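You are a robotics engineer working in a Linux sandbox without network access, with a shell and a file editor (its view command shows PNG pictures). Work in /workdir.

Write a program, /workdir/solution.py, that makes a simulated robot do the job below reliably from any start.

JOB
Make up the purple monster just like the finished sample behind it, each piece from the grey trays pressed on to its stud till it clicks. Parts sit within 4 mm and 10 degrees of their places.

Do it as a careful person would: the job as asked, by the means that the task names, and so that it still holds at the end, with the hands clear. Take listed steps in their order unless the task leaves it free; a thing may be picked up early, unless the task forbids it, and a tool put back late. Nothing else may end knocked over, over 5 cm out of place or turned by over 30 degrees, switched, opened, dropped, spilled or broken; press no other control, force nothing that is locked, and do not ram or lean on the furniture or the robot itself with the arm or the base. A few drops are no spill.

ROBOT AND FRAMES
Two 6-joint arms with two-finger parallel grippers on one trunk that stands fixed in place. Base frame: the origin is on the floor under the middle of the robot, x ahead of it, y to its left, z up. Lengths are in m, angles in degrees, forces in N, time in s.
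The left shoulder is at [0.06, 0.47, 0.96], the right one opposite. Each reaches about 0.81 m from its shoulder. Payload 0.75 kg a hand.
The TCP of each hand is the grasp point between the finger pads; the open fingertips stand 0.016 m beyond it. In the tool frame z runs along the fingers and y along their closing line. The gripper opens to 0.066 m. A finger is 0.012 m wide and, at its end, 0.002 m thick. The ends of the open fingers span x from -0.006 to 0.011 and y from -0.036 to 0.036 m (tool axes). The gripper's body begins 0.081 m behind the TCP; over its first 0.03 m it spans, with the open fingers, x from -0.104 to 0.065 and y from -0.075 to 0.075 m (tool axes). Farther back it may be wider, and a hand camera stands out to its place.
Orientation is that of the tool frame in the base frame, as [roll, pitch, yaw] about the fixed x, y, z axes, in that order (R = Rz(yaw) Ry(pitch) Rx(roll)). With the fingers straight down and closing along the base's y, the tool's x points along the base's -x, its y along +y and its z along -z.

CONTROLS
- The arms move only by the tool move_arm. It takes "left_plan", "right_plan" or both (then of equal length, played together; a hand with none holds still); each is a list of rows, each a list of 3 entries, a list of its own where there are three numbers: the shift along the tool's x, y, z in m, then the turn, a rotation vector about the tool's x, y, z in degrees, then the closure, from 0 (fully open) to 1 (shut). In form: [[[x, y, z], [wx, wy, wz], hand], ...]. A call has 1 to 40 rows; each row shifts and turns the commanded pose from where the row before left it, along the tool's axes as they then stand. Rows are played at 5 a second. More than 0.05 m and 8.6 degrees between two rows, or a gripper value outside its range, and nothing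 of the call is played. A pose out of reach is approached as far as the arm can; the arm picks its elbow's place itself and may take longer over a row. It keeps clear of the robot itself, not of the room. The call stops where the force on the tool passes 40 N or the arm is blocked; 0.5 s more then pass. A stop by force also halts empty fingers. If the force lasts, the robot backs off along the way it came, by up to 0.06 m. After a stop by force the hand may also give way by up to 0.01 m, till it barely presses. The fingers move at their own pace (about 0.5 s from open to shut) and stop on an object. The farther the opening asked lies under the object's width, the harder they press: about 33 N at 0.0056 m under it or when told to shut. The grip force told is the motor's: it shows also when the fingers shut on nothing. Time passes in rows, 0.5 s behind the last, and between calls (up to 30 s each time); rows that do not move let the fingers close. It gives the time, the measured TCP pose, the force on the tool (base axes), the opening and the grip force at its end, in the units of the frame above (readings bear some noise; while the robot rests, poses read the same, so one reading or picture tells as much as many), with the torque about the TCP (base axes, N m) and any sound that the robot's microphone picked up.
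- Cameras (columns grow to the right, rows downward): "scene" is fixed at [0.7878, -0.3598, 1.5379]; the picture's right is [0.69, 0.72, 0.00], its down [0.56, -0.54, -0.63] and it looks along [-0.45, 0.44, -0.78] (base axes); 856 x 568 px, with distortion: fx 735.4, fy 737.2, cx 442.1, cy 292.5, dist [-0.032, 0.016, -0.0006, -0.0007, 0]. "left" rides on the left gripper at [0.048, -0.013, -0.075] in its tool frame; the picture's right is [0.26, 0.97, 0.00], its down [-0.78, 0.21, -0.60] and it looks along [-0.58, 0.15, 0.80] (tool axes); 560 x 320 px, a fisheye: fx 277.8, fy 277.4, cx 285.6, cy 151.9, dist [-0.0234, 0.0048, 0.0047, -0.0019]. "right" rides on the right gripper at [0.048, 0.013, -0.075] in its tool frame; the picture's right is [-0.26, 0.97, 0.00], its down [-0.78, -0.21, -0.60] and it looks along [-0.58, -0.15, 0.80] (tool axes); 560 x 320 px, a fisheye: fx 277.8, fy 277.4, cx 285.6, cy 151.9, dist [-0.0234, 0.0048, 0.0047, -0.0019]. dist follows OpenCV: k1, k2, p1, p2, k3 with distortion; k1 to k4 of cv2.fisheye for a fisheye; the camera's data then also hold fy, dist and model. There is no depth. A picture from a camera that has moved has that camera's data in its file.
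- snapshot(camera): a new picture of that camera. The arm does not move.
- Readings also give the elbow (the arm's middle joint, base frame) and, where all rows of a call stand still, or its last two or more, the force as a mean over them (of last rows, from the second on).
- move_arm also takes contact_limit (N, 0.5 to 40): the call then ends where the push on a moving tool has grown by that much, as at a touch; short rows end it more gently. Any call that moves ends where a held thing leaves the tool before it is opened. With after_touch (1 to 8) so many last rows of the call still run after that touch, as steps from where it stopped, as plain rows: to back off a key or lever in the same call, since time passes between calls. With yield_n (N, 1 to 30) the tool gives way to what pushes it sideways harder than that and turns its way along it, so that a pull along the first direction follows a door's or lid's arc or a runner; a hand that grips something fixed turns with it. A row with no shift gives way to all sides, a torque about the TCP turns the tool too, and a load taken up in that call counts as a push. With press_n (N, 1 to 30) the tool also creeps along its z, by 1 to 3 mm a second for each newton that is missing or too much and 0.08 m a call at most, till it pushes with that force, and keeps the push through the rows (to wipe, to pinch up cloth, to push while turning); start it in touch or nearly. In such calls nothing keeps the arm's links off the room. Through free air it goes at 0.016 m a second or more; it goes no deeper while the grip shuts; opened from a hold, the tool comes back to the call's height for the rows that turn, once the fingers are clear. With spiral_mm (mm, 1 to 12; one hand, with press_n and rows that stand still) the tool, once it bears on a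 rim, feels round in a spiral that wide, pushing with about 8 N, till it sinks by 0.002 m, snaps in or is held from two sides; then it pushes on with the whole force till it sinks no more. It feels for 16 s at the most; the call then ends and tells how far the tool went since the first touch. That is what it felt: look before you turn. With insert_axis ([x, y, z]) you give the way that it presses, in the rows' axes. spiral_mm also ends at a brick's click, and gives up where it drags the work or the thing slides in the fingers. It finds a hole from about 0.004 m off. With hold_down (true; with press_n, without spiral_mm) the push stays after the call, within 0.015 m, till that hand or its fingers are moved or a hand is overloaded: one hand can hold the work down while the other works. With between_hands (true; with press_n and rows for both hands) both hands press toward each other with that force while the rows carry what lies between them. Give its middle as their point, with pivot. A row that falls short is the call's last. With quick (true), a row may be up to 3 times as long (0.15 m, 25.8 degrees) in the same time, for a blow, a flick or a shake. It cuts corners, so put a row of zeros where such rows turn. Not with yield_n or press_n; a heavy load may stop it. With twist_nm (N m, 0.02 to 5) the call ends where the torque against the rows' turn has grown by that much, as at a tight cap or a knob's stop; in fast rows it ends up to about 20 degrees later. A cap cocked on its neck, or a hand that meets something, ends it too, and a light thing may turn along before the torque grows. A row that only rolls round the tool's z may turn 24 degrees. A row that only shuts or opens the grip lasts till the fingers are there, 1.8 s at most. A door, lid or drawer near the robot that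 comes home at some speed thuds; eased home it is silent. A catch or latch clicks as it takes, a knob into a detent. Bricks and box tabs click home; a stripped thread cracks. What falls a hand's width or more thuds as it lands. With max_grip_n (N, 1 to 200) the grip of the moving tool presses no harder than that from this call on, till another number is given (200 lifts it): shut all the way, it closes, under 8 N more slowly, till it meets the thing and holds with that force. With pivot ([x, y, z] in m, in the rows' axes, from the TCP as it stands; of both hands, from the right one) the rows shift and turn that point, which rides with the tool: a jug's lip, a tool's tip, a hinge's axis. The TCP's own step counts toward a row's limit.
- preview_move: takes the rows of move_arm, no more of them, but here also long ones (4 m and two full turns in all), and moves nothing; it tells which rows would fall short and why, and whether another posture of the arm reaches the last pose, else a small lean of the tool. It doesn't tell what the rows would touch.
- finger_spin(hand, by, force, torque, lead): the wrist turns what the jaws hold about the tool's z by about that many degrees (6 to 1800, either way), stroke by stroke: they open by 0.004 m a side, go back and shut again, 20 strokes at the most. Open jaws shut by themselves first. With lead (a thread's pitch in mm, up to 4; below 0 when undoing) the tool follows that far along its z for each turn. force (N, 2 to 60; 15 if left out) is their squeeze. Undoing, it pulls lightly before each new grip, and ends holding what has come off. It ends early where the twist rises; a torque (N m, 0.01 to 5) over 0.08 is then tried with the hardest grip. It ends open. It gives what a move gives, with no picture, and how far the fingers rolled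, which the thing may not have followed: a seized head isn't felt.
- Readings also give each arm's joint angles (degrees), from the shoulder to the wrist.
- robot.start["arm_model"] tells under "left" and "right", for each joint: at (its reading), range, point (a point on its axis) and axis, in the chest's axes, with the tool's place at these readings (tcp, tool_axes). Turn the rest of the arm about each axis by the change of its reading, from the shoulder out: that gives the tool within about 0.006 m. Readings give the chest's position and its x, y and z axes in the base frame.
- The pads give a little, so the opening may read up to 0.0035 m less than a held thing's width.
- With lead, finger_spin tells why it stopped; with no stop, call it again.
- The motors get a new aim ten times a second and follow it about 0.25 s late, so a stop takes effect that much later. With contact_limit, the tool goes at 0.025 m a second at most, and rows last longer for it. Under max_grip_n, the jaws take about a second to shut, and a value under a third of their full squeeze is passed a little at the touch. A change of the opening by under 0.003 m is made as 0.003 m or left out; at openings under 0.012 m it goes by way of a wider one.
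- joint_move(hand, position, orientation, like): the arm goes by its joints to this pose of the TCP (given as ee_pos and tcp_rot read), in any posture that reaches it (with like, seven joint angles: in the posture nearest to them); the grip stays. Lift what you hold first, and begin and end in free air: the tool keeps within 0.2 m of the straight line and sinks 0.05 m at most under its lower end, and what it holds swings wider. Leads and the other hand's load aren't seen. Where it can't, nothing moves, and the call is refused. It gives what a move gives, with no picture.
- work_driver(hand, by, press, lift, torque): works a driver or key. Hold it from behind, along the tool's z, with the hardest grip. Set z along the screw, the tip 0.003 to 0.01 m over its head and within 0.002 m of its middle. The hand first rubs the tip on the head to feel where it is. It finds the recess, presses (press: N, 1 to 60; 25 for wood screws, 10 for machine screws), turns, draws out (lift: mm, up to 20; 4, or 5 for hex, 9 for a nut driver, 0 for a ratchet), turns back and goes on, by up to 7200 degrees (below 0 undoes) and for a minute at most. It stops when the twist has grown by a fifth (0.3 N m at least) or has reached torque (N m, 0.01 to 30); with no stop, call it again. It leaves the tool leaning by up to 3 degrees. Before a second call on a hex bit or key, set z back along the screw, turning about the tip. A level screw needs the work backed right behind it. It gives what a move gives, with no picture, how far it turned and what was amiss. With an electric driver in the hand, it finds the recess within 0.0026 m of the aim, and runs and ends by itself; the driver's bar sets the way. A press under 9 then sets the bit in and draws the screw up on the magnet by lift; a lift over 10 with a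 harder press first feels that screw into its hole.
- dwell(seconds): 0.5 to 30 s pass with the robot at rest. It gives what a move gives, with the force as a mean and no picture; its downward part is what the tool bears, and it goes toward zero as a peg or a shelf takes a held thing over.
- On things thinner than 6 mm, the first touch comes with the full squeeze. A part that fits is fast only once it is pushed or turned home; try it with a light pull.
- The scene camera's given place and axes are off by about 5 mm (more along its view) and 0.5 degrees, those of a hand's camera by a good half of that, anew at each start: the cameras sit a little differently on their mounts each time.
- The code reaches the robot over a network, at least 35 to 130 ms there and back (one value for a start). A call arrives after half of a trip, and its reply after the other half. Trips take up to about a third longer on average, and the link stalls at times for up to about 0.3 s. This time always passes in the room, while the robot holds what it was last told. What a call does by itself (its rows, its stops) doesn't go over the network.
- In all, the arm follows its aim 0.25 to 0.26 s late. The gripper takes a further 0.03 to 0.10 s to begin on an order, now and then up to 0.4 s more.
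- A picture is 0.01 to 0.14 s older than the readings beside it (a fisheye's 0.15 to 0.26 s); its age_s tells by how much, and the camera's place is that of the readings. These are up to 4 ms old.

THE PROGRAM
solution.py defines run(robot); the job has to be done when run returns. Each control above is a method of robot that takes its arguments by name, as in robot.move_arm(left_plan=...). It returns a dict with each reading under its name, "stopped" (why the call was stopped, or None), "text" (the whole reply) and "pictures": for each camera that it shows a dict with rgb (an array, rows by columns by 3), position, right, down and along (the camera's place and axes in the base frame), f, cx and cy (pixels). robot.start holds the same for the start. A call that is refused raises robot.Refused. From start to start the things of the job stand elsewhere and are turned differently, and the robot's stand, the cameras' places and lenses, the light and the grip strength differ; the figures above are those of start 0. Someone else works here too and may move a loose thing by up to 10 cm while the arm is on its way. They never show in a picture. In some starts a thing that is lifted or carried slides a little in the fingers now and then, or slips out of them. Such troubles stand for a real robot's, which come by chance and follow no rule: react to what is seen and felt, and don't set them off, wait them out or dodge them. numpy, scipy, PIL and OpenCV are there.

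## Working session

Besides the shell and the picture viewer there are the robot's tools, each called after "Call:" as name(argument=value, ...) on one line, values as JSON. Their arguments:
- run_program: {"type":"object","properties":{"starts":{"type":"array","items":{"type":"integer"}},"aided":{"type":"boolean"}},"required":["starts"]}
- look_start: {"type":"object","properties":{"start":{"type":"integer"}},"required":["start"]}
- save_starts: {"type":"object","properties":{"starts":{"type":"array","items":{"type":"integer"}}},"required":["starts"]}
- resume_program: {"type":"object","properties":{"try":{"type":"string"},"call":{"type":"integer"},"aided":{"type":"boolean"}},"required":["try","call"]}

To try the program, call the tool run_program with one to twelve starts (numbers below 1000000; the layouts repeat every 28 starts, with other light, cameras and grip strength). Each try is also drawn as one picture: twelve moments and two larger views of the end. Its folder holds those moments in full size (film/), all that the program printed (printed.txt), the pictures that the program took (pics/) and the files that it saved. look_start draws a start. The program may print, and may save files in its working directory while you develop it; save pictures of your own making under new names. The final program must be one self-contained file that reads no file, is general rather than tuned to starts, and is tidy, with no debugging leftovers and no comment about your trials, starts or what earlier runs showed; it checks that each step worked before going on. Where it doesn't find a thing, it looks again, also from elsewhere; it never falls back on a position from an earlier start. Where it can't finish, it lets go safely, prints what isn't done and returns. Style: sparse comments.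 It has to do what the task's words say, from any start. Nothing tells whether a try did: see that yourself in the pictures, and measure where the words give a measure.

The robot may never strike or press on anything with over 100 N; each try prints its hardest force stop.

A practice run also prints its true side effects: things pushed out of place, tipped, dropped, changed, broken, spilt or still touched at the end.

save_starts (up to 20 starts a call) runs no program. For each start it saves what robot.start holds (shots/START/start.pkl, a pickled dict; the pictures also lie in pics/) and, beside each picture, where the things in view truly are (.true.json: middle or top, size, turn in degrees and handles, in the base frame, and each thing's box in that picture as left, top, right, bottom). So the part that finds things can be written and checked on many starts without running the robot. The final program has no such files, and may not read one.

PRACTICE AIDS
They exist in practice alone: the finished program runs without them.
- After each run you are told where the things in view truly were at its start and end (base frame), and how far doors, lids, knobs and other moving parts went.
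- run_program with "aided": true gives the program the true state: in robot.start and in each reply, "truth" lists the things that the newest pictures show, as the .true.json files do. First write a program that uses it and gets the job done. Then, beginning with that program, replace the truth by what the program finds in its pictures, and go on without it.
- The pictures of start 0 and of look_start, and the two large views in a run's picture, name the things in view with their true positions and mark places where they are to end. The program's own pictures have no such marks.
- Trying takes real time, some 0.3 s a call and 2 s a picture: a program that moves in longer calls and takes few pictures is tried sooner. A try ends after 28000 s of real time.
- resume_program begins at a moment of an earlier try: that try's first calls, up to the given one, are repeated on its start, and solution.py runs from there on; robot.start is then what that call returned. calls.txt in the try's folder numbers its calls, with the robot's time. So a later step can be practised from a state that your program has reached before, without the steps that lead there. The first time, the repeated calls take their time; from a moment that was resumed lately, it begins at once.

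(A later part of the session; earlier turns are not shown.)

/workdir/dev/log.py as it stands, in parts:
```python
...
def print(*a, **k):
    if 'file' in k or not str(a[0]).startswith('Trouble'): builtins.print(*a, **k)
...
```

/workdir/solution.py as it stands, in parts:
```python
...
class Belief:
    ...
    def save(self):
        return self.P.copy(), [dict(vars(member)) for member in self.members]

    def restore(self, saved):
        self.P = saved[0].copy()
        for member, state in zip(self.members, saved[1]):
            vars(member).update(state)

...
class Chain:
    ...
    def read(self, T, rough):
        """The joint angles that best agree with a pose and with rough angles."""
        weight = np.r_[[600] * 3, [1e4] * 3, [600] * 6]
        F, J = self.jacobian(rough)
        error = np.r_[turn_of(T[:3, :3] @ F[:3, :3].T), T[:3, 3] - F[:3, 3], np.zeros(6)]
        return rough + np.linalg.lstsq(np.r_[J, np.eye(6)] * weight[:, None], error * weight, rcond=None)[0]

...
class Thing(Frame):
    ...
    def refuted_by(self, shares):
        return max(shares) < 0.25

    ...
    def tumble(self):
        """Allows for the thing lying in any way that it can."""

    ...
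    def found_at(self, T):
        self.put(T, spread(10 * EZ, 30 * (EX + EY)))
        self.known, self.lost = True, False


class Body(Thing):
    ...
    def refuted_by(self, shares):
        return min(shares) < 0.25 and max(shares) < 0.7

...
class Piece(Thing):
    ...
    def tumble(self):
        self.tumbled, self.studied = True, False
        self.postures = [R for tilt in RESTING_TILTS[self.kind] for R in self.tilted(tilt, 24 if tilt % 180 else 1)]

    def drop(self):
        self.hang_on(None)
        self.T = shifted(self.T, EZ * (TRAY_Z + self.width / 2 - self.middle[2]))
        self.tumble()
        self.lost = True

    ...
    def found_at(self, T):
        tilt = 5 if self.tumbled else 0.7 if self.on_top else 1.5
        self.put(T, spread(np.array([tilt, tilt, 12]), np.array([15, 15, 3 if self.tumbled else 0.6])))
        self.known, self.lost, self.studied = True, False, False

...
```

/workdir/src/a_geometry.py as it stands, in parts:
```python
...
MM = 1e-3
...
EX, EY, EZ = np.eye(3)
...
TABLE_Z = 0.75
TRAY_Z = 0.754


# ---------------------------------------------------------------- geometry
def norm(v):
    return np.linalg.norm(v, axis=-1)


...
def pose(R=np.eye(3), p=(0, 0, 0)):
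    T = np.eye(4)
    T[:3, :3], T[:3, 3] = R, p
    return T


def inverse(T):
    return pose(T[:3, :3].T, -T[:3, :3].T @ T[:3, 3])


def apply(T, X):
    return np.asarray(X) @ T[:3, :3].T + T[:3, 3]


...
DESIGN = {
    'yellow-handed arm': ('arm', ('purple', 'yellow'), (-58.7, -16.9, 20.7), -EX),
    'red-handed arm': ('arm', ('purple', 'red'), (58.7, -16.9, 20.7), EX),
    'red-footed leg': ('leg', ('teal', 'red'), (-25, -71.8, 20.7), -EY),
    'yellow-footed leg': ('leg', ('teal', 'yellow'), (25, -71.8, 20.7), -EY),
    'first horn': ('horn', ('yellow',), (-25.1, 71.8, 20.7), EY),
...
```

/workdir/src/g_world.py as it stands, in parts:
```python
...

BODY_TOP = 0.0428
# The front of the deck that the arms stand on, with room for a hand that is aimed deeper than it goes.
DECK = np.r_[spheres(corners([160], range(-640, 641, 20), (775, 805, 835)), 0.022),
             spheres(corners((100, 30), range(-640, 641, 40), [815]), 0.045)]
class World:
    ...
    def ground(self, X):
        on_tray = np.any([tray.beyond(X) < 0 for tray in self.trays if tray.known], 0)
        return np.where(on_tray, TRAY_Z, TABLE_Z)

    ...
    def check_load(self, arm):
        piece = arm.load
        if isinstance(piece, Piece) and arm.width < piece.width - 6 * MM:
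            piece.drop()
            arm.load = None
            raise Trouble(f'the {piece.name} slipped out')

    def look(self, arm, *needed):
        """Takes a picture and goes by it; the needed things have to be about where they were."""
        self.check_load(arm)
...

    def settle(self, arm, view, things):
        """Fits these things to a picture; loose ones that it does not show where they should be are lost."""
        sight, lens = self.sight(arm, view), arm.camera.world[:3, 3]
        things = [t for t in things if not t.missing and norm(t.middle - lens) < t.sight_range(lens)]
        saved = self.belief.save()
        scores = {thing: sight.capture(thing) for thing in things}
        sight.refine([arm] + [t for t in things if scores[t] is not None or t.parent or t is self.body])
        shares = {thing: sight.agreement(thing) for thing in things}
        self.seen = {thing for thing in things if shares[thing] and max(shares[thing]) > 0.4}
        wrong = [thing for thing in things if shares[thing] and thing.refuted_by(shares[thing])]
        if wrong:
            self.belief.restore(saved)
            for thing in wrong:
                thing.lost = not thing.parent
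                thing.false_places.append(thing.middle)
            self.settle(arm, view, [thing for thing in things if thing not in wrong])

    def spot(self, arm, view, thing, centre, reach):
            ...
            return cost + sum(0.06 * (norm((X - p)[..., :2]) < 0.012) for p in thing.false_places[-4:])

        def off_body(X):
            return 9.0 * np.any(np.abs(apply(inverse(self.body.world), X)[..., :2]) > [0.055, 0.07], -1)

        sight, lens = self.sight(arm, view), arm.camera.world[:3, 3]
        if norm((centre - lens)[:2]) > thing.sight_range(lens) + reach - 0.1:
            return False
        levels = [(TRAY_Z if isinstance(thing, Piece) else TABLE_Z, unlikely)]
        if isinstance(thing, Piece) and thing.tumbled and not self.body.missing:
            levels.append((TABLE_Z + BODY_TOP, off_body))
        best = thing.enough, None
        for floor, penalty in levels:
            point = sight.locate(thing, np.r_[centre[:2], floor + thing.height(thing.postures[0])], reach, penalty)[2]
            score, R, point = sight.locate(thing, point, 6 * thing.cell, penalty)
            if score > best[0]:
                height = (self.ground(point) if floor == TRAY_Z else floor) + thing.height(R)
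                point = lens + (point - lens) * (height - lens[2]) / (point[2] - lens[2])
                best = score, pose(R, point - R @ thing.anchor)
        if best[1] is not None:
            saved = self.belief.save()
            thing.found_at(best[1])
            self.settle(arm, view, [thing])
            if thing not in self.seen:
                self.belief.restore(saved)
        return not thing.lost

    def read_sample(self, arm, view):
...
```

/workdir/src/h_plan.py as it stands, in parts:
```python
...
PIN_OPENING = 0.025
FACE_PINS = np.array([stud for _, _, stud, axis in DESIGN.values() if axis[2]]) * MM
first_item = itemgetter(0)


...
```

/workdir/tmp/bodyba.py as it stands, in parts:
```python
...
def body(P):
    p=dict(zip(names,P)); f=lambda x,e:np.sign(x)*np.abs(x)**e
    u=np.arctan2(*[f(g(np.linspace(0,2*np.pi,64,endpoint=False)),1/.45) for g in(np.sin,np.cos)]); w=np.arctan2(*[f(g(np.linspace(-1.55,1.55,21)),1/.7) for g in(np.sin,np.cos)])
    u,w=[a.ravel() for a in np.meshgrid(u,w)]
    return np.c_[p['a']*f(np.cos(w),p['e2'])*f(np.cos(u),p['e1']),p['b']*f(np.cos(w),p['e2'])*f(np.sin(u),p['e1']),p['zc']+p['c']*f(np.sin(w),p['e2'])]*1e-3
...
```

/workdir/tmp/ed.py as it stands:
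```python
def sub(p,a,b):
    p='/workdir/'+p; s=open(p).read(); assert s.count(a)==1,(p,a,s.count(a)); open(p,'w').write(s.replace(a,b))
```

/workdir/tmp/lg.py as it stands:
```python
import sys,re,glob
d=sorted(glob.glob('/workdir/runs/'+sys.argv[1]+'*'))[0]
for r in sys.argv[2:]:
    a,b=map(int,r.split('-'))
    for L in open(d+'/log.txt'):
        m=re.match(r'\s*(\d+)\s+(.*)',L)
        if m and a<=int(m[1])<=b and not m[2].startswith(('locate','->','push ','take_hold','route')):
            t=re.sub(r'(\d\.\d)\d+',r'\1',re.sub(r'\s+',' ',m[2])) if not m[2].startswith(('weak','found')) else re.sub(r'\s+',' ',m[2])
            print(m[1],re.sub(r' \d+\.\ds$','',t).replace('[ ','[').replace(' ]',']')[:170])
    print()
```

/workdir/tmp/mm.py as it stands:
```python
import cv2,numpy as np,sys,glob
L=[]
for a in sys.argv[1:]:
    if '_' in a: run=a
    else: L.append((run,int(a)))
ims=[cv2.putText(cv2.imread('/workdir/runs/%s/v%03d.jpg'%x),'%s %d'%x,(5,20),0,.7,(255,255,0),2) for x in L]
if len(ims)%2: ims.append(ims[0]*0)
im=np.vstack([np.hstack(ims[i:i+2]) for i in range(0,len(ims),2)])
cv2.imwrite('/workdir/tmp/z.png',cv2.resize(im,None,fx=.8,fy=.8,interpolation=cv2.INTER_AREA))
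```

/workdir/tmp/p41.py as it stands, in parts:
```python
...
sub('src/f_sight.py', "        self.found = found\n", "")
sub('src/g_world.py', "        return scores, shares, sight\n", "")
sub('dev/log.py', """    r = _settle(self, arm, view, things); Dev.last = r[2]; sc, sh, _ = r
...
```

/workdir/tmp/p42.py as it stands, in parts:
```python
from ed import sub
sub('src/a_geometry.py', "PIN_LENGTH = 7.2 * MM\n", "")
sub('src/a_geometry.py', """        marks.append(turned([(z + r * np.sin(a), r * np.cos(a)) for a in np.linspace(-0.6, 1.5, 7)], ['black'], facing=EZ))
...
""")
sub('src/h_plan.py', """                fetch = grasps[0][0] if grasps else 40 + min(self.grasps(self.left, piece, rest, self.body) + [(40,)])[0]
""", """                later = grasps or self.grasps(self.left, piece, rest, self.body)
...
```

Call:
run_program(starts=[35,46,40,31], aided=true)

```text
start 35: the program ran to its end; ended at 2239 s after 1016 calls; force stops 0; side effects: none; picture: runs/029_start35/film.png
truly, at the start (base frame, m): monster body middle [0.552, 0.253, 0.771], turned -21.0 degrees; monster big eye middle [0.527, -0.126, 0.766], turned -90.0 degrees; monster nose middle [0.527, -0.071, 0.762], turned -90.0 degrees; monster small eye middle [0.448, 0.044, 0.765], turned -90.0 degrees; monster belly button middle [0.448, -0.011, 0.76], turned -90.0 degrees; monster horn middle [0.531, 0.616, 0.765], turned 79.0 degrees; monster ear middle [0.528, 0.044, 0.766], turned -90.0 degrees; monster yellow-handed arm middle [0.432, 0.493, 0.764], turned -98.0 degrees; monster red-footed leg middle [0.456, 0.656, 0.767], turned -98.0 degrees; monster small eye middle [0.447, -0.066, 0.765], turned -90.0 degrees; monster belly button middle [0.447, -0.121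, 0.76], turned -90.0 degrees; monster horn middle [0.518, 0.522, 0.765], turned 79.0 degrees; monster ear middle [0.527, -0.016, 0.766], turned -90.0 degrees; monster red-handed arm middle [0.447, 0.602, 0.764], turned -98.0 degrees; monster yellow-footed leg middle [0.441, 0.547, 0.767], turned -98.0 degrees; face tray middle [0.487, -0.041, 0.755], turned -90.0 degrees
truly, at the end (base frame, m): monster body middle [0.43, 0.202, 0.771], turned 147.0 degrees; monster big eye middle [0.408, 0.168, 0.808], turned -114.0 degrees; monster nose middle [0.427, 0.197, 0.804], turned -74.0 degrees; monster small eye middle [0.442, 0.158, 0.807], turned -122.0 degrees; monster belly button middle [0.469, 0.227, 0.801], turned -74.0 degrees; monster horn middle [0.359, 0.139, 0.771], turned -33.0 degrees; monster ear middle [0.35, 0.212, 0.771], turned 57.0 degrees; monster yellow-handed arm middle [0.513, 0.168, 0.771], turned -123.0 degrees; monster red-footed leg middle [0.507, 0.274, 0.771], turned -33.0 degrees; monster small eye middle [0.475, 0.063, 0.764], turned -138.0 degrees; monster belly button middle [0.437, 0.248, 0.801], turned -23.0 degrees; monster horn middle [0.401, 0.111, 0.771], turned -33.0 degrees; monster ear middle [0.471, 0.133, 0.771], turned -123.0 degrees; monster red-handed arm middle [0.366, 0.264, 0.771], turned 57.0 degrees; monster yellow-footed leg middle [0.465, 0.302, 0.771], turned -33.0 degrees; limb tray middle [0.491, 0.582, 0.755], turned -104.0 degrees
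truly, parts that move: row counter button slides from 0 (shut) to 4 (open) mm: -0 at the start, -0 to -0 on the way, -0 at the end
Not done: second small eye

start 46: the program ran to its end; ended at 1781 s after 819 calls; force stops 0; side effects: none; picture: runs/029_start46/film.png
truly, at the start (base frame, m): monster body middle [0.339, 0.208, 0.771], turned 147.0 degrees; monster big eye middle [0.375, -0.16, 0.766], turned -95.0 degrees; monster nose middle [0.38, -0.105, 0.762], turned -95.0 degrees; monster small eye middle [0.311, 0.017, 0.765], turned -95.0 degrees; monster belly button middle [0.306, -0.038, 0.76], turned -95.0 degrees; monster horn middle [0.43, 0.583, 0.765], turned 89.0 degrees; monster ear middle [0.39, 0.01, 0.766], turned -95.0 degrees; monster yellow-handed arm middle [0.357, 0.444, 0.764], turned -87.0 degrees; monster red-footed leg middle [0.349, 0.609, 0.767], turned -87.0 degrees; monster small eye middle [0.301, -0.093, 0.765], turned -95.0 degrees; monster belly button middle [0.296, -0.148, 0.76], turned -95.0 degrees; monster horn middle [0.436, 0.488, 0.765], turned 89.0 degrees; monster ear middle [0.385, -0.05, 0.766], turned -95.0 degrees; monster red-handed arm middle [0.35, 0.554, 0.764], turned -87.0 degrees; monster yellow-footed leg middle [0.355, 0.499, 0.767], turned -87.0 degrees; face tray middle [0.343, -0.071, 0.755], turned -95.0 degrees
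truly, at the end (base frame, m): monster body middle [0.341, 0.176, 0.771], turned 159.0 degrees; monster big eye middle [0.326, 0.138, 0.808], turned -80.0 degrees; monster nose middle [0.339, 0.171, 0.804], turned -78.0 degrees; monster small eye middle [0.298, 0.161, 0.807], turned -89.0 degrees; monster belly button middle [0.374, 0.209, 0.801], turned -73.0 degrees; monster horn middle [0.331, 0.081, 0.771], turned -21.0 degrees; monster ear middle [0.261, 0.169, 0.771], turned 69.0 degrees; monster yellow-handed arm middle [0.429, 0.16, 0.771], turned -111.0 degrees; monster red-footed leg middle [0.401, 0.263, 0.771], turned -21.0 degrees; monster small eye middle [0.362, 0.136, 0.807], turned -58.0 degrees; monster belly button middle [0.338, 0.222, 0.801], turned -70.0 degrees; monster horn middle [0.285, 0.099, 0.771], turned -21.0 degrees; monster ear middle [0.396, 0.117, 0.771], turned -111.0 degrees; monster red-handed arm middle [0.265, 0.223, 0.771], turned 69.0 degrees; monster yellow-footed leg middle [0.354, 0.281, 0.771], turned -21.0 degrees; limb tray middle [0.381, 0.526, 0.755], turned -87.0 degrees
truly, parts that move: counter reset button slides from 0 (shut) to 4 (open) mm: -0 at the start, -0 to -0 on the way, -0 at the end; row counter button slides from 0 (shut) to 4 (open) mm: -0 at the start, -0 to -0 on the way, -0 at the end; knitting mill crank turns from 0 (shut) to 360 (open) degrees: 0 at the start, 0 to 0 on the way, 0 at the end
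All pieces are on.

start 40: the program ran to its end; ended at 1882 s after 947 calls; force stops 0; side effects: none; picture: runs/029_start40/film.png
truly, at the start (base frame, m): monster body middle [0.494, 0.3, 0.771], turned -83.0 degrees; monster big eye middle [0.522, -0.126, 0.766], turned -95.0 degrees; monster nose middle [0.527, -0.071, 0.762], turned -95.0 degrees; monster small eye middle [0.458, 0.05, 0.765], turned -95.0 degrees; monster belly button middle [0.453, -0.004, 0.76], turned -95.0 degrees; monster horn middle [0.569, 0.61, 0.765], turned 81.0 degrees; monster ear middle [0.537, 0.043, 0.766], turned -95.0 degrees; monster yellow-handed arm middle [0.476, 0.484, 0.764], turned -95.0 degrees; monster red-footed leg middle [0.493, 0.648, 0.767], turned -95.0 degrees; monster small eye middle [0.448, -0.059, 0.765], turned -95.0 degrees; monster belly button middle [0.443, -0.114, 0.76], turned -95.0 degrees; monster horn middle [0.561, 0.516, 0.765], turned 81.0 degrees; monster ear middle [0.532, -0.017, 0.766], turned -95.0 degrees; monster red-handed arm middle [0.486, 0.594, 0.764], turned -95.0 degrees; monster yellow-footed leg middle [0.483, 0.539, 0.767], turned -95.0 degrees; face tray middle [0.49, -0.038, 0.755], turned -95.0 degrees
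truly, at the end (base frame, m): monster body middle [0.445, 0.202, 0.771], turned 139.0 degrees; monster big eye middle [0.418, 0.171, 0.808], turned -11.0 degrees; monster nose middle [0.441, 0.197, 0.804], turned -71.0 degrees; monster small eye middle [0.451, 0.157, 0.807], turned -116.0 degrees; monster belly button middle [0.487, 0.221, 0.801], turned -72.0 degrees; monster horn middle [0.365, 0.149, 0.771], turned 139.0 degrees; monster ear middle [0.367, 0.223, 0.771], turned 49.0 degrees; monster yellow-handed arm middle [0.522, 0.156, 0.771], turned -131.0 degrees; monster red-footed leg middle [0.531, 0.262, 0.771], turned -41.0 degrees; monster small eye middle [0.439, 0.179, 0.801], turned 65.0 degrees; monster belly button middle [0.458, 0.246, 0.801], turned -70.0 degrees; monster horn middle [0.403, 0.116, 0.771], turned 139.0 degrees; monster ear middle [0.476, 0.127, 0.771], turned -131.0 degrees; monster red-handed arm middle [0.389, 0.272, 0.771], turned 49.0 degrees; monster yellow-footed leg middle [0.494, 0.295, 0.771], turned -41.0 degrees; limb tray middle [0.513, 0.561, 0.755], turned -95.0 degrees
truly, parts that move: row counter button slides from 0 (shut) to 4 (open) mm: -0 at the start, -0 to -0 on the way, -0 at the end
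Not done: second small eye

start 31: the program ran to its end; ended at 6156 s after 2229 calls; force stops 3, the hardest at 42 N; side effects: topper blue was pushed out of place; topper orange was pushed out of place; square green was pushed out of place; monster body is still touched; monster eye is still touched; monster left arm does not stay where it was left; picture: runs/029_start31/film.png
truly, at the start (base frame, m): monster body middle [0.381, 0.173, 0.771], turned 61.0 degrees; monster big eye middle [0.335, -0.155, 0.766], turned -93.0 degrees; monster nose middle [0.337, -0.1, 0.762], turned -93.0 degrees; monster small eye middle [0.262, 0.019, 0.765], turned -93.0 degrees; monster belly button middle [0.26, -0.036, 0.76], turned -93.0 degrees; monster horn middle [0.38, 0.579, 0.765], turned 80.0 degrees; monster ear middle [0.342, 0.015, 0.766], turned -93.0 degrees; monster yellow-handed arm middle [0.286, 0.453, 0.764], turned -96.0 degrees; monster red-footed leg middle [0.304, 0.617, 0.767], turned -96.0 degrees; monster small eye middle [0.257, -0.091, 0.765], turned -93.0 degrees; monster belly button middle [0.255, -0.146, 0.76], turned -93.0 degrees; monster horn middle [0.371, 0.484, 0.765], turned 80.0 degrees; monster ear middle [0.34, -0.045, 0.766], turned -93.0 degrees; monster red-handed arm middle [0.296, 0.563, 0.764], turned -96.0 degrees; monster yellow-footed leg middle [0.293, 0.508, 0.767], turned -96.0 degrees; finished sample middle [0.557, 0.208, 0.887], turned -91.0 degrees
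truly, at the end (base frame, m): monster body middle [0.293, -0.421, 0.889], turned 110.0 degrees; monster big eye middle [0.273, -0.446, 0.934], turned -97.0 degrees; monster nose middle [0.301, -0.43, 0.92], turned -98.0 degrees; monster small eye middle [0.266, 0.039, 0.764], turned 94.0 degrees; monster belly button middle [0.347, -0.426, 0.897], turned 168.0 degrees; monster horn middle [0.206, -0.438, 0.925], turned 153.0 degrees; monster ear middle [0.239, -0.373, 0.925], turned 27.0 degrees; monster yellow-handed arm middle [0.335, -0.491, 0.853], turned -153.0 degrees; monster small eye middle [0.258, -0.089, 0.765], turned -92.0 degrees; monster belly button middle [0.335, -0.393, 0.911], turned -62.0 degrees; monster horn middle [0.222, -0.482, 0.907], turned 151.0 degrees; monster ear middle [0.285, -0.5, 0.874], turned 10.0 degrees; monster red-handed arm middle [0.278, -0.337, 0.915], turned 27.0 degrees; monster yellow-footed leg middle [0.372, -0.355, 0.868], turned -69.0 degrees; limb tray middle [0.323, 0.53, 0.755], turned -96.0 degrees; rubber stamp middle [0.475, -0.45, 0.789], turned 0.0 degrees
truly, parts that move: counter reset button slides from 0 (shut) to 4 (open) mm: -0 at the start, -0 to -0 on the way, -0 at the end; knitting mill crank turns from 0 (shut) to 360 (open) degrees: 0 at the start, 0 to 0 on the way, 0 at the end
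Not done: first small eye, second small eye
```

```bash
cd /workdir && grep -n "TROUBLE\|DROP\|FELL\|STOPPED\|Traceback\|BELIEF\|JUMP\|HEARD" runs/029_start31/log.txt | cut -c1-130 | awk '{k=$0; sub(/^[0-9]+: *[0-9]+ +/,"",k); if (k!=p) print; p=k}' | head -90
```

```text
2:   1  JUMP right
3:   3  JUMP left
288: 283   DROP first ear <384 203 951 h53 t4>
289: 284   HEARD thud
290: 286   FELL monster ear [0.356, 0.104, 0.771] 164.0 90
291: 286   FELL monster ear [0.337, 0.201, 0.804] -108.0 90
292: 286   TROUBLE the held thing left the tool
312: 300  BELIEF first ear [344.69 198.57 805.47] [-0.96  0.25 -0.09]
346: 323  BELIEF first ear [331.24   0.21 766.63] [ 0.71 -0.71 -0.03]
538: 534   DROP nose <342 123 863 h-51 t20>
539: 537   FELL monster nose [0.336, 0.125, 0.8] -65.0 0
540: 537   TROUBLE the held thing left the tool
567: 555  BELIEF nose [343.07 122.84 800.92] [-0.04 -0.    1.  ]
610: 594   TROUBLE the big eye sits badly in the hand
657: 643   DROP first small eye <342 103 849 h-25 t1>
658: 646   FELL monster small eye [0.283, 0.011, 0.764] 63.0 90
659: 646   FELL monster small eye [0.257, -0.091, 0.765] -93.0 0
660: 646   TROUBLE the held thing left the tool
685: 664  BELIEF first small eye [312.79 128.56 805.71] [ 0.99  0.11 -0.03]
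698: 678   JUMP right
701: 680   STOPPED stopped in row 8 (right hand): the force on the tool passed its limit at 42 N (the readings are from after the 
702: 680   TROUBLE the right arm stopped: stopped in row 8 (right hand): the force on the tool passed its limit at 42 N (the readi
706: 683   JUMP right
707: 685   JUMP left
737: 744   TROUBLE the body was not found
1575:2216  STOPPED stopped in row 6 (right hand): the force on the tool passed its limit at 42 N (the readings are from after the 
1576:2216  TROUBLE the right arm stopped: stopped in row 6 (right hand): the force on the tool passed its limit at 42 N (the readi
1579:2220  JUMP right
1582:2224  STOPPED stopped in row 6 (right hand): the force on the tool passed its limit at 41 N (the readings are from after the 
1583:2224  TROUBLE the right arm stopped: stopped in row 6 (right hand): the force on the tool passed its limit at 41 N (the readi
1585:2228 JUMP right
```

```bash
cd /workdir && for s in 35 40; do echo == $s; grep -n "TROUBLE\|DROP\|FELL\|STOPPED\|Traceback\|BELIEF\|JUMP\|HEARD" runs/029_start$s/log.txt | cut -c1-130 | awk '{k=$0; sub(/^[0-9]+: *[0-9]+ +/,"",k); if (k!=p) print; p=k}' | tail -28; done
```

```text
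== 35
2:   1  JUMP right
3:   3  JUMP left
119:  97   DROP first ear <495 -18 796 h58 t19>
120: 100   FELL monster ear [0.528, 0.044, 0.766] -90.0 90
121: 100   FELL monster ear [0.49, -0.018, 0.766] -32.0 90
122: 100   TROUBLE the held thing left the tool
140: 111  BELIEF first ear [492.89 -20.52 766.57] [ 0.51  0.85 -0.09]
171: 138  BELIEF first ear [500.73   2.14 766.63] [-0.7   0.72  0.01]
199: 161  BELIEF first ear [435.32 495.08 766.58] [-0.02  1.   -0.09]
617: 617   DROP nose <509 -57 816 h43 t11>
618: 620   FELL monster nose [0.505, -0.055, 0.762] -88.0 0
619: 620   TROUBLE the held thing left the tool
647: 637  BELIEF nose [507.56 -57.64 762.44] [ 0.06 -0.02  1.  ]
677: 667  BELIEF nose [451.45 -12.89 762.39] [0.05 0.02 1.  ]
755: 749   DROP first small eye <464 78 828 h-111 t13>
756: 752   FELL monster small eye [0.446, 0.043, 0.765] -90.0 0
757: 752   FELL monster small eye [0.487, 0.067, 0.764] -123.0 90
758: 752   TROUBLE the held thing left the tool
779: 763  BELIEF first small eye [450.84  40.94 763.96] [-0.  0.  1.]
826: 802    TROUBLE the fingers missed the second small eye
844: 813   TROUBLE the second small eye was lost from sight
1105: 948  BELIEF second small eye [534.8  444.67 763.91] [ 0.84 -0.17 -0.52]
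1113: 957    TROUBLE the fingers missed the second small eye
1132: 971   TROUBLE the second small eye was lost from sight
1168: 996  BELIEF second small eye [537.08 432.51 763.95] [ 0.82 -0.12 -0.56]
1176:1004    TROUBLE the fingers missed the second small eye
== 40
2:   1  JUMP right
3:   3  JUMP left
118:  99   DROP first ear <496 3 816 h-2 t38>
119: 102   FELL monster ear [0.537, 0.043, 0.766] -95.0 90
120: 102   FELL monster ear [0.5, 0.004, 0.766] -92.0 90
121: 102   TROUBLE the held thing left the tool
139: 114  BELIEF first ear [498.88   3.6  766.63] [ 1.    0.01 -0.06]
164: 138  BELIEF first ear [510.11 480.58 766.64] [ 0.03  1.   -0.03]
572: 618   DROP nose <446 -1 808 h51 t11>
573: 621   FELL monster nose [0.445, -0.002, 0.762] -85.0 0
574: 621   TROUBLE the held thing left the tool
599: 638  BELIEF nose [444.18  -1.68 762.38] [ 0.05 -0.01  1.  ]
671: 719   DROP first small eye <463 126 854 h-40 t20>
672: 722   FELL monster small eye [0.457, 0.051, 0.765] -95.0 0
673: 722   FELL monster small eye [0.513, 0.07, 0.762] -81.0 125
674: 722   TROUBLE the held thing left the tool
706: 735   TROUBLE the first small eye was lost from sight
780: 765    TROUBLE the second small eye is not where it was
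840: 805   STOPPED stopped in row 19 (left hand): the held thing left the tool; the commanded pose is now the measured one
841: 805   TROUBLE the left arm stopped: stopped in row 19 (left hand): the held thing left the tool; the commanded pose is now th
845: 811   JUMP left
870: 823  BELIEF second small eye [453.16 174.69 806.21] [-0.28  0.96  0.02]
877: 832    TROUBLE the fingers missed the second small eye
897: 843  BELIEF first small eye [458.81  52.21 764.03] [-0.    0.02  1.  ]
903: 852    TROUBLE the fingers missed the first small eye
918: 861  BELIEF first small eye [457.94  52.52 763.98] [0.   0.01 1.  ]
966: 908    TROUBLE no hand can take the second small eye
```

```bash
cd /workdir/tmp && python lg.py 029_start31 640-690 | cut -c1-170
```

```text
642 weak: first small eye 0.63 [0.26 0.96]
642 look 167 left <272 14 814 h-5 t0> tool 0.1 0.0 body 0.1 -0.1 held [-0.3 -0.0 0.4] 3.2 misfit [53.8 147.3 0.1]
642 in hand [3.0 -0.0 19.5] [-0.0 -0.0 -1.] w 0.0
642 press_on left first small eye
643 DROP first small eye <342 103 849 h-25 t1>
646 FELL monster small eye [0.2, 0.0, 0.7] 63.0 90
646 FELL monster small eye [0.2, -0.0, 0.7] -93.0 0
646 TROUBLE the held thing left the tool
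646 recover
651 advance first small eye True
651 find first small eye
653 found: first small eye 0.74 [0.88]
653 look 168 left <308 92 909 h7 t0> tool 0.2 0.1 body 0.3 0.0
653 study first small eye
655 look 169 left <313 156 862 h-51 t20> tool 0.1 0.1 body 0.0 -0.1
655 compare [1. 0. 0.] 0 by 0
657 look 170 left <311 120 863 h54 t19> tool 0.3 0.1 body 0.2 0.0
657 compare [1. 0. 0.] 0 by 0
660 look 171 left <348 147 865 h-156 t20> tool 0.6 0.1 body 0.4 -0.0
660 compare [1. 0. 0.] 0 by 0
662 look 172 left <302 135 867 h9 t20> tool 0.3 0.1 body 0.3 -0.0
662 compare [1. 0. 0.] 0 by 0
664 look 173 left <335 160 867 h-111 t20> tool 0.2 0.1 body 0.2 0.0
664 compare [1. 0. 0.] 0 by 0
664 found: first small eye 0.75 [0.6]
664 studied [312.7 128.5 805.7] [0.9 0.1 -0.0]
664 BELIEF first small eye [312.7 128.5 805.7] [0.9 0.1 -0.0]
664 pick right first small eye [0.1 0.3 1.0 0]
667 weak: first small eye 0.91 [1. 0.36]
667 look 174 right <307 121 880 h67 t20> tool 0.5 0.1 body 0.3 0.1
669 look 175 right <319 135 846 h63 t20> tool 0.2 0.1 body 0.0 0.1
673 arrive [0.2 0.6 -0.0] 3
676 weak: first small eye 0.83 [0.21 0.31]
676 weak: body 0.54 [0.]; red-handed arm 0.80 [0.]; red-footed leg 0.54 [0.]; first horn 0.58 [0.29]; first ear 0.81 [0.]; second ear 0.00 [0.]; blue button -0.00 [0.]; b
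676 LOST ['body']
676 look 176 right <317 129 852 h62 t19> tool 0.1 0.0 body 0.0 0.0 held [1.1 -0.0 -3.4] 6.1 misfit [47.0 30.0 49.6]
676 in hand [9.9 9.0 4.8] [-0.5 -0.8 0.1] w 0.0
676 set_down right first small eye
678 JUMP right
679 weak: first small eye 0.87 [0.36 0.21]
679 look 177 right <308 15 841 h13 t7> tool 0.4 0.1 body 0.0 -0.0 held [0.5 -0.0 -1.3] 4.0 misfit [29.6 133.4 41.6]
680 STOPPED stopped in row 8 (right hand): the force on the tool passed its limit at 42 N (the readings are from after the stop); the commanded pose is now the measured o
680 TROUBLE the right arm stopped: stopped in row 8 (right hand): the force on the tool passed its limit at 42 N (the readings are from after the stop); the commanded pos
680 recover
682 advance first small eye True
682 find body
683 JUMP right
685 JUMP left
688 look 178 left <258 165 1020 h-2 t0> tool 0.6 0.1 body 0.0 -0.0
690 look 179 left <364 173 1022 h-7 t0> tool 0.8 0.1 body 0.0 -0.0
```

```bash
cd /workdir/tmp && python mm.py 029_start31 168 170 175 176
```

```text
(no output)
```

View /workdir/tmp/z.png

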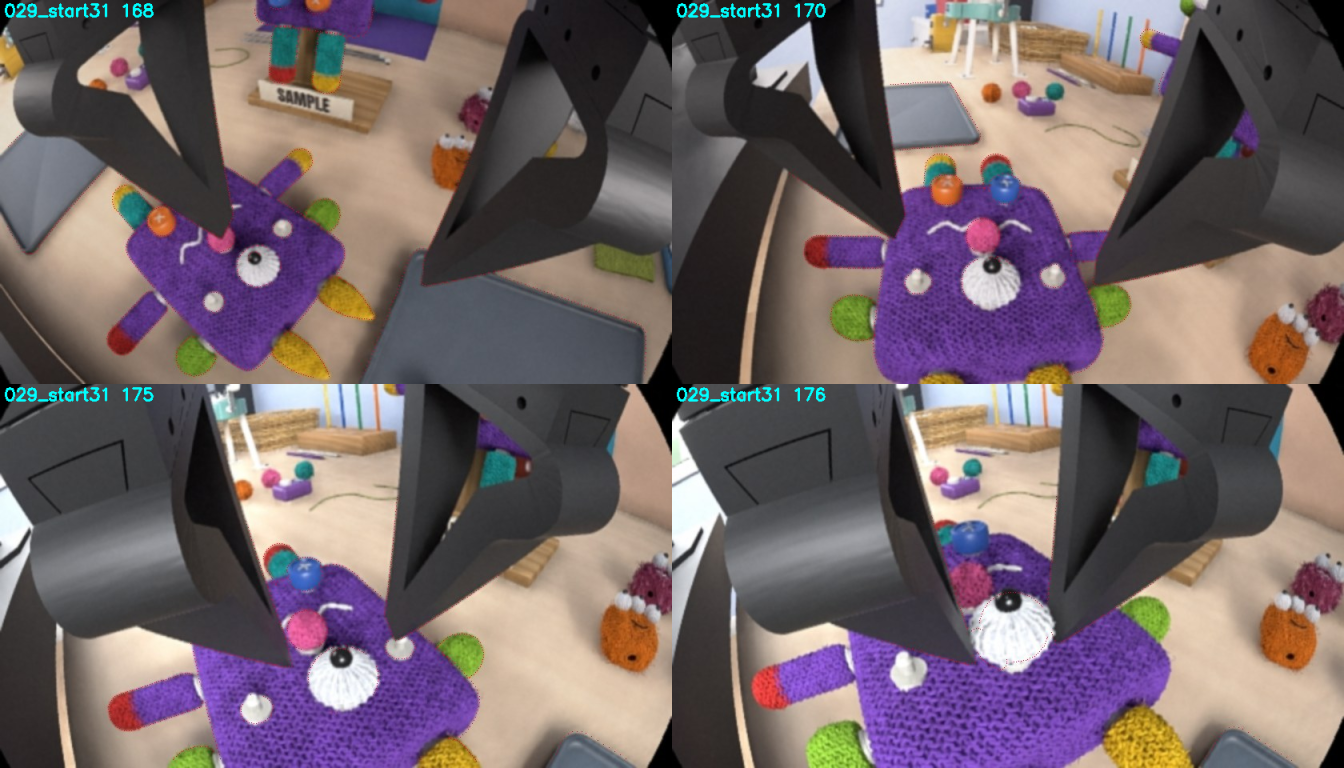

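```bash
cd /workdir/tmp && python lg.py 029_start35 752-816 | cut -c1-150 | grep -v "weak: .*horn\|pushed"; echo; python lg.py 029_start40 722-811 | cut -c1-150 | grep -v "pushed"
```

```text
752 FELL monster small eye [0.4, 0.0, 0.7] -90.0 0
752 FELL monster small eye [0.4, 0.0, 0.7] -123.0 90
752 TROUBLE the held thing left the tool
752 recover
757 advance first small eye True
757 find first small eye
759 found: first small eye 0.96 [0.97 1.]
759 look 200 left <429 72 906 h1 t0> tool 0.3 0.1 body 0.5 -0.1
759 study first small eye
761 found: second small eye 0.86 []
761 look 201 left <436 62 818 h-47 t20> tool 0.1 0.1 body 0.1 0.0
761 compare [0. 0. 1.] 114 by 23
763 look 202 left <448 40 833 h57 t0> tool 0.5 0.2 body 0.4 0.0
763 compare [0. 0. 1.] 114 by 54
763 found: first small eye 0.98 [0.98 1.]
763 studied [450.8 40.9 763.9] [-0. 0. 1.]
763 present first small eye
763 BELIEF first small eye [450.8 40.9 763.9] [-0. 0. 1.]
763 pick left first small eye [0.2 0 0 0]
765 look 203 left <454 41 833 h12 t0> tool 0.2 0.1 body 0.1 0.0
767 look 204 left <455 41 799 h12 t0> tool 0.2 0.0 body 0.2 0.2
770 arrive [-0.0 0.2 0.4] 2
773 weak: first small eye 0.65 [0.26 0.96]
773 look 205 left <454 42 817 h13 t0> tool 0.1 0.0 body 0.0 -0.1 held [0.5 0.1 -0.5] 5.6 misfit [-66.6 94.5 2.9]
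773 in hand [4.1 0.1 19.1] [-0.0 0. -1.] w 0.0
773 press_on left first small eye
775 look 206 left <449 155 856 h-39 t3> tool 0.3 0.1 body 0.3 -0.0 held [-0.1 -0.0 0.0] 0.3 misfit [0.4 0.1 41.9]
777 look 207 left <450 155 835 h-39 t3> tool 0.1 0.1 body 0.1 -0.0 held [0.0 -0.0 0.0] 0.8 misfit [-0.7 -0.6 20.6]
781 arrive [-0.3 0.1 -0.0] 4
782 look 208 left <449 155 823 h-39 t3> tool 0.2 0.1 body 0.2 0.1 held [-0.0 -0.0 -0.0] 2.3 misfit [0.3 0.5 9.2]
785 withdraw left first small eye
789 look 209 left <446 157 856 h-39 t3> tool 0.2 0.1 body 1.0 0.2
789 advance second small eye False
789 find second small eye
791 found: second small eye 0.52 [0.32]
791 look 210 left <414 37 909 h-3 t0> tool 0.2 0.1 body 0.2 0.0
791 found: second small eye 0.52 [0.32]
793 found: second small eye 0.53 [0. 0.92]
793 look 211 left <478 29 889 h5 t20> tool 0.2 0.0 body 0.3 0.0
793 present second small eye
793 pick left second small eye [-1.1 0.1 0 0]
795 weak: second small eye 0.48 [0. 0.32]
795 look 212 left <481 58 828 h-65 t10> tool 0.2 0.1 body 0.3 -0.0
797 weak: second small eye 0.37 [0. 0.29]
797 look 213 left <483 62 799 h-65 t10> tool 0.2 0.0 body 0.0 0.1
800 arrive [-0.1 0.1 0.1] 2
802 TROUBLE the fingers missed the second small eye
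802 recover
805 advance second small eye True
807 weak: second small eye 0.52 [0. 0.67]
807 look 214 left <460 58 875 h1 t0> tool 0.2 0.0 body 0.2 -0.1
807 study second small eye
809 weak: second small eye 0.50 [0. 0.29]
809 look 215 left <459 65 822 h-45 t10> tool 0.2 0.0 body 0.1 -0.0
809 compare [0.7 0. 0.7] -8 by 4
811 weak: second small eye 0.54 [0. 0.85]
811 look 216 left <465 55 831 h59 t0> tool 0.6 0.1 body 0.4 0.1
811 compare [0.6 0.3 0.7] -4 by 4
813 weak: second small eye 0.33 [0. 0.]
813 LOST ['second small eye']
813 found: second small eye 0.62 [0.22 0.]
813 LOST ['second small eye']
813 look 217 left <475 52 824 h-151 t0> tool 0.3 0.1 body 0.3 0.1
813 TROUBLE the second small eye was lost from sight
813 recover
816 advance second small eye True
816 find second small eye


722 FELL monster small eye [0.4, 0.0, 0.7] -95.0 0
722 FELL monster small eye [0.5, 0.0, 0.7] -81.0 125
722 TROUBLE the held thing left the tool
722 recover
727 advance first small eye True
727 find first small eye
729 found: first small eye 0.68 [0. 0.]
729 LOST ['first small eye']
729 look 180 left <428 118 914 h4 t0> tool 0.1 0.0 body 0.2 0.1
729 found: first small eye 0.68 [0. 0.]
729 LOST ['first small eye']
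731 found: first small eye 0.63 [0.48 0.36]
731 look 181 left <513 127 909 h-4 t10> tool 0.3 0.1 body 0.2 -0.1
731 study first small eye
733 weak: red-footed leg 0.96 [0.9 0.]
733 weak: red-footed leg 0.95 [0.9 0.]; first small eye 0.37 [0. 0.22]
733 LOST ['first small eye']
733 found: first small eye 0.78 [0.41 0.14]
733 look 182 left <490 262 863 h-26 t19> tool 0.4 0.2 body 0.1 -0.0
733 compare [-0.5 -0.5 0.7] 155 by 21
735 weak: first small eye 0.36 [0.06 0.]
735 LOST ['first small eye']
735 found: first small eye 0.79 []
735 look 183 left <475 146 872 h70 t20> tool 0.5 0.1 body 0.3 0.0
735 TROUBLE the first small eye was lost from sight
735 recover
737 advance first small eye True
737 find first small eye
739 found: first small eye 0.73 [0.52 0.18]
739 look 184 left <451 170 909 h-5 t0> tool 0.2 0.1 body 0.1 0.0
739 study first small eye
741 weak: first small eye 0.78 [0.23 0.38]
741 look 185 left <464 168 865 h-37 t20> tool 0.6 0.2 body 0.4 -0.0
741 compare [0.5 0.5 -0.5] 161 by 6
743 weak: first small eye 0.64 [0.38 0.]
743 look 186 left <466 136 880 h68 t19> tool 0.3 0.2 body 0.2 0.0
743 compare [-0.7 0.7 0.] 81 by 5
745 weak: first small eye 0.34 [0. 0.]
745 LOST ['first small eye']
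745 found: first small eye 0.82 []
745 look 187 left <492 188 872 h-141 t20> tool 0.5 0.1 body 0.3 -0.1
745 TROUBLE the first small eye was lost from sight
745 recover
747 advance first small eye True
747 find first small eye
749 found: first small eye 0.74 [0.41 0.24]
749 look 188 left <435 171 906 h-6 t0> tool 0.3 0.1 body 0.2 0.0
749 study first small eye
751 weak: first small eye 0.79 [0.22 0.38]
751 look 189 left <461 168 866 h-37 t20> tool 0.6 0.1 body 0.4 0.0
751 compare [0.5 0.5 -0.5] 162 by 4
753 weak: first small eye 0.62 [0.4 0.]
753 look 190 left <466 136 876 h68 t19> tool 0.1 0.1 body 0.2 0.0
753 compare [-0.7 0.7 0.] 85 by 7
755 weak: second small eye 0.25 [0.]
755 LOST ['second small eye']
755 weak: first small eye 0.32 [0.19 0.]
755 LOST ['first small eye', 'second small eye']
755 found: first small eye 0.87 []
755 look 191 left <492 190 871 h-140 t20> tool 0.5 0.1 body 0.2 -0.0
755 TROUBLE the first small eye was lost from sight
755 recover
757 advance second small eye False
757 find second small eye
759 found: first small eye 1.00 [1. 0.85]
759 found: second small eye 0.52 [0.36]
759 look 192 left <423 47 913 h-2 t0> tool 0.4 0.1 body 0.2 0.1
759 found: second small eye 0.52 [0.36 0.4]
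761 found: second small eye 0.52 [0.3 0.36]
761 look 193 left <484 40 895 h6 t20> tool 0.1 0.1 body 0.0 -0.0
761 found: second small eye 0.52 [0.27 0.55]
761 present second small eye
761 pick left second small eye [-0.0 0.1 0 0]
763 weak: second small eye 0.52 [0.26 0.17]
763 look 194 left <510 79 833 h-0 t10> tool 0.6 0.0 body 0.0 0.0
765 weak: red-footed leg - [0.38]
765 weak: red-footed leg - [0.38]; second small eye 0.57 [0.11 0.2]
765 LOST ['second small eye']
765 look 195 left <512 81 797 h-1 t10> tool 0.3 0.1 body 0.0 0.0
765 TROUBLE the second small eye is not where it was
765 recover
768 advance second small eye True
768 find second small eye
770 found: second small eye 0.52 [0.29 0.4]
770 look 196 left <453 71 898 h4 t10> tool 0.3 0.2 body 0.1 0.1
770 found: second small eye 0.53 [0.3 0.4]
772 look 197 left <538 83 893 h-5 t20> tool 0.2 0.1 body 0.2 -0.1
774 look 198 left <534 173 911 h0 t0> tool 0.3 0.0 body 0.3 0.0
776 look 199 left <422 176 907 h-6 t0> tool 0.1 0.0 body 0.1 -0.0
778 found: second small eye 0.61 [0.31]
778 look 200 left <367 78 914 h-4 t0> tool 0.3 0.1 body 0.1 0.0
778 found: second small eye 0.52 [0.39]
781 look 201 right <393 -12 905 h4 t10> tool 0.3 0.2 body 0.1 0.0
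783 found: second small eye 0.57 [0.38]
783 look 202 right <484 -31 888 h11 t20> tool 0.2 0.1 body 0.1 -0.0
783 found: second small eye 0.53 [0.33]
785 found: second small eye 0.69 [1.]
785 look 203 right <445 -202 962 h-0 t0> tool 0.2 0.0 body 0.1 0.0
785 present second small eye
785 pick left second small eye [-1.7 0.1 0 0]
788 weak: first small eye 0.51 [0.44 0.]; second small eye 0.33 [0.46 0.]
788 look 204 left <515 71 835 h-102 t10> tool 0.1 0.0 body 0.1 0.1
790 weak: second small eye 0.28 [0. 0.]
790 LOST ['second small eye']
790 look 205 left <515 71 795 h-102 t10> tool 0.3 0.1 body 0.4 -0.0
790 TROUBLE the second small eye is not where it was
790 recover
793 advance second small eye True
793 find second small eye
795 found: second small eye 0.51 [0.39 0.6]
795 look 206 left <453 61 899 h4 t10> tool 0.2 0.1 body 0.1 -0.2
795 present second small eye
795 pick left second small eye [-0.0 0.1 0 0]
797 weak: second small eye 0.52 [0.11 0.41]
797 look 207 left <505 84 835 h-1 t10> tool 0.4 0.1 body 0.3 0.1
799 weak: red-footed leg - [0.38]; second small eye 0.58 [0.11 0.45]
799 look 208 left <509 81 797 h-1 t10> tool 0.2 0.1 body 0.1 -0.0
801 arrive [0.1 0.2 -0.6] 1
804 weak: second small eye 0.56 [0. 0.]
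804 look 209 left <509 80 811 h-2 t10> tool 0.2 0.1 body 0.2 -0.0 held [0.0 0. -0.0] 0.0 misfit [-155.1 23.4 -4.3]
804 in hand [5.2 -0.0 19.6] [-0.1 0. -0.9] w 0.0
804 press_on left second small eye
805 STOPPED stopped in row 19 (left hand): the held thing left the tool; the commanded pose is now the measured one
805 TROUBLE the left arm stopped: stopped in row 19 (left hand): the held thing left the tool; the commanded pose is now the measured one
805 recover
810 advance second small eye True
810 find second small eye
811 JUMP left
```

```bash
cd /workdir && cat runs/027_*/log.txt runs/024_*/log.txt | grep "found:" | python -c "
import sys,re,collections,numpy as np
d=collections.defaultdict(list)
for l in sys.stdin:
    m=re.search(r'found: (.*?) (-|-?[\d.]+) \[(.*)\]',l)
    k=m[1].split()[-1] if 'eye' not in m[1] else ' '.join(m[1].split()[-2:]); sh=[float(x) for x in m[3].split()]
    if sh and max(sh)>.4: d[k].append(sh)
for k,v in d.items():
    a=np.array([s[0] for s in v]); print(k,len(a),np.percentile(a,[0,2,5,10,25,50]).round(2),[s for s in v if s[0]<.6][:12])
"; grep -h "locate" runs/029_start40/log.txt | awk '$1>=727 && $1<=800' | cut -c1-110 | head -24
```

```text
body 36 [0.89 0.91 0.94 0.94 0.97 1.  ] []
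sample 24 [0.8  0.8  0.8  0.81 0.82 0.83] []
tray 49 [0.99 0.99 0.99 0.99 1.   1.  ] []
arm 88 [0.9  0.9  0.91 0.92 0.92 0.93] []
leg 78 [0.87 0.9  0.91 0.92 0.93 0.94] []
horn 83 [0.39 0.43 0.49 0.58 0.69 1.  ] [[0.57, 0.52], [0.39, 0.93], [0.58, 0.59], [0.42, 1.0], [0.43, 0.97], [0.44, 0.97], [0.49, 0.93], [0.58, 0.86], [0.53, 0.93], [0.59, 1.0]]
ear 169 [0.53 0.82 0.9  0.92 0.96 0.98] [[0.53, 0.11]]
button 81 [0.97 0.98 1.   1.   1.   1.  ] []
nose 41 [1. 1. 1. 1. 1. 1.] []
small eye 99 [0.31 0.49 0.85 0.93 1.   1.  ] [[0.34, 0.91], [0.31, 0.9], [0.5]]
big eye 41 [0.81 0.84 0.88 0.91 0.95 1.  ] []
 729     locate first small eye 0.48 [536.92 184.26 764.1 ] [ 0.79  0.21 -0.57]
 729     locate first small eye 0.82 [458.92 155.76 802.9 ] [ 0.71  0.41 -0.57]
 729     locate first small eye 0.43 [538.42 185.74 764.1 ] [ 0.79  0.21 -0.57]
 729     locate first small eye 0.82 [458.92 155.74 802.9 ] [ 0.71  0.41 -0.57]
 731     locate first small eye 0.45 [535.43 187.27 764.1 ] [ 0.71  0.41 -0.57]
 731     locate first small eye 0.63 [508.43 245.77 802.9 ] [ 0.58  0.58 -0.57]
 733     locate first small eye 0.56 [518.82 261.87 764.1 ] [ 0.82  0.   -0.57]
 733     locate first small eye 0.71 [488.82 170.37 802.9 ] [-0.26 -0.97  0.  ]
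 735     locate first small eye 0.55 [388.77 262.47 764.1 ] [0.26 0.97 0.  ]
 735     locate first small eye 0.79 [457.77 155.97 802.9 ] [-0.21  0.79 -0.57]
 739     locate first small eye 0.51 [538.75 181.45 764.1 ] [ 0.82  0.   -0.57]
 739     locate first small eye 0.70 [459.25 160.45 802.9 ] [ 0.58  0.58 -0.57]
 745     locate first small eye 0.44 [391.01 250.16 764.1 ] [-0.21  0.79 -0.57]
 745     locate first small eye 0.78 [461.51 163.16 802.9 ] [-0.71 -0.41 -0.57]
 749     locate first small eye 0.57 [570.98  80.69 764.1 ] [ 0.87 -0.5   0.  ]
 749     locate first small eye 0.72 [458.48 160.19 802.9 ] [ 0.58  0.58 -0.57]
 755     locate first small eye 0.44 [391.06 250.48 764.1 ] [-0.41  0.71 -0.57]
 755     locate first small eye 0.81 [464.56 160.48 802.9 ] [-0.41 -0.71 -0.57]
 755     locate second small eye 0.40 [476.05  85.24 763.95] [0. 0. 1.]
 759     locate first small eye 0.96 [458.59  50.92 764.1 ] [ 0.79 -0.21 -0.57]
 759     locate first small eye 0.83 [458.59 152.92 802.9 ] [ 0.58  0.58 -0.57]
 759     locate second small eye 0.71 [513.59  67.19 763.95] [0. 0. 1.]
 759     locate second small eye 0.71 [513.55  67.24 763.95] [0. 0. 1.]
 761     locate second small eye 0.73 [513.59  68.69 763.95] [0. 0. 1.]
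```

```bash
cd /workdir/tmp && cat > p43.py <<'EOF'
from ed import sub
sub('src/h_plan.py', "FACE_PINS = np.array([stud for _, _, stud, axis in DESIGN.values() if axis[2]]) * MM\n", "")
sub('src/g_world.py', "BODY_TOP = 0.0428\n", "BODY_TOP = 0.0428\nFACE_PINS = np.array([stud for _, _, stud, axis in DESIGN.values() if axis[2]]) * MM\n")
sub('src/g_world.py', """            piece.drop()
            arm.load = None
            raise""", """            piece.drop()
            arm.load = None
            for twin in self.pieces:
                if twin.colours == piece.colours and not twin.fixed:
                    twin.tumble()
            raise""")
sub('src/g_world.py', """    def settle(self, arm, view, things):
""", """    def mistaken(self, thing):
        \"\"\"Whether a loose piece seems to be just where another piece or a pin of the face is.\"\"\"
        if thing.parent or not isinstance(thing, Piece):
            return False
        others = [(p.middle, p.width) for p in self.pieces if p is not thing and not p.missing]
        others += [(X + 4 * MM * EZ, 0.013) for X in apply(self.body.world, FACE_PINS) if not self.body.lost]
        return any(norm(X - thing.middle) < 0.3 * (width + thing.width) for X, width in others)

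    def settle(self, arm, view, things):
""")
sub('src/g_world.py', """        self.seen = {thing for thing in things if shares[thing] and max(shares[thing]) > 0.4}
        wrong = [thing for thing in things if shares[thing] and thing.refuted_by(shares[thing])]
""", """        self.seen = {thing for thing in things if shares[thing] and max(shares[thing]) > 0.4}
        wrong = [t for t in things if (shares[t] and t.refuted_by(shares[t])) or self.mistaken(t)]
""")
sub('src/g_world.py', """            return 9.0 * np.any(np.abs(apply(inverse(self.body.world), X)[..., :2]) > [0.055, 0.07], -1)
""", """            X = apply(inverse(self.body.world), X)[..., :2]
            at_pin = norm(X[..., None, :] - FACE_PINS[:, :2]).min(-1) < 0.011
            return 0.15 + 9.0 * (at_pin | np.any(np.abs(X) > [0.055, 0.07], -1))
""")
sub('src/g_world.py', """        best = thing.enough, None
        for floor, penalty in levels:
""", """        for floor, penalty in levels:
""")
sub('src/g_world.py', """            if score > best[0]:
                height = (self.ground(point) if floor == TRAY_Z else floor) + thing.height(R)
                point = lens + (point - lens) * (height - lens[2]) / (point[2] - lens[2])
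                best = score, pose(R, point - R @ thing.anchor)
        if best[1] is not None:
            saved = self.belief.save()
            thing.found_at(best[1])
            self.settle(arm, view, [thing])
            if thing not in self.seen:
                self.belief.restore(saved)
        return not thing.lost
""", """            if score > thing.enough:
                height = (self.ground(point) if floor == TRAY_Z else floor) + thing.height(R)
                point = lens + (point - lens) * (height - lens[2]) / (point[2] - lens[2])
                finds.append((score, pose(R, point - R @ thing.anchor)))
        for _, T in sorted(finds, key=first_item, reverse=True):
            saved = self.belief.save()
            thing.found_at(T)
            self.settle(arm, view, [thing])
            if thing in self.seen:
                return True
            self.belief.restore(saved)
        return False
""")
sub('src/g_world.py', """        levels = [(TRAY_Z if isinstance(thing, Piece) else TABLE_Z, unlikely)]
""", """        levels, finds = [(TRAY_Z if isinstance(thing, Piece) else TABLE_Z, unlikely)], []
""")
sub('src/h_plan.py', "first_item = itemgetter(0)\n", "")
sub('src/a_geometry.py', "TRAY_Z = 0.754\n", "TRAY_Z = 0.754\nfirst_item = itemgetter(0)\n")
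EOF
python p43.py; cd ..; grep -n "self.spot(" src/*.py; python build.py solution.py dev/dbg.py dev/log.py dev/drop.py; python -c "import ast;ast.parse(open('solution.py').read())"; ls runs/029_start31/state06[4-6]*.pkl runs/029_start40/state07[0-3]*.pkl runs/029_start35/state07[3-6]*.pkl
```

```text
src/g_world.py:89:                self.spot(arm, view, thing, thing.middle, 0.13)
src/i_job.py:49:                        self.spot(arm, view, thing, point, reach)
src/i_job.py:60:                if not body.lost or self.spot(left, view, body, np.array([x + 0.17, y, TABLE_Z]), 0.3):
src/i_job.py:61:                    if self.sample.lost and self.spot(left, view, self.sample, body.middle + 0.16 * EX, 0.17):
runs/029_start31/state0651.pkl
runs/029_start35/state0738.pkl
runs/029_start35/state0757.pkl
runs/029_start40/state0709.pkl
runs/029_start40/state0727.pkl
runs/029_start40/state0737.pkl
```

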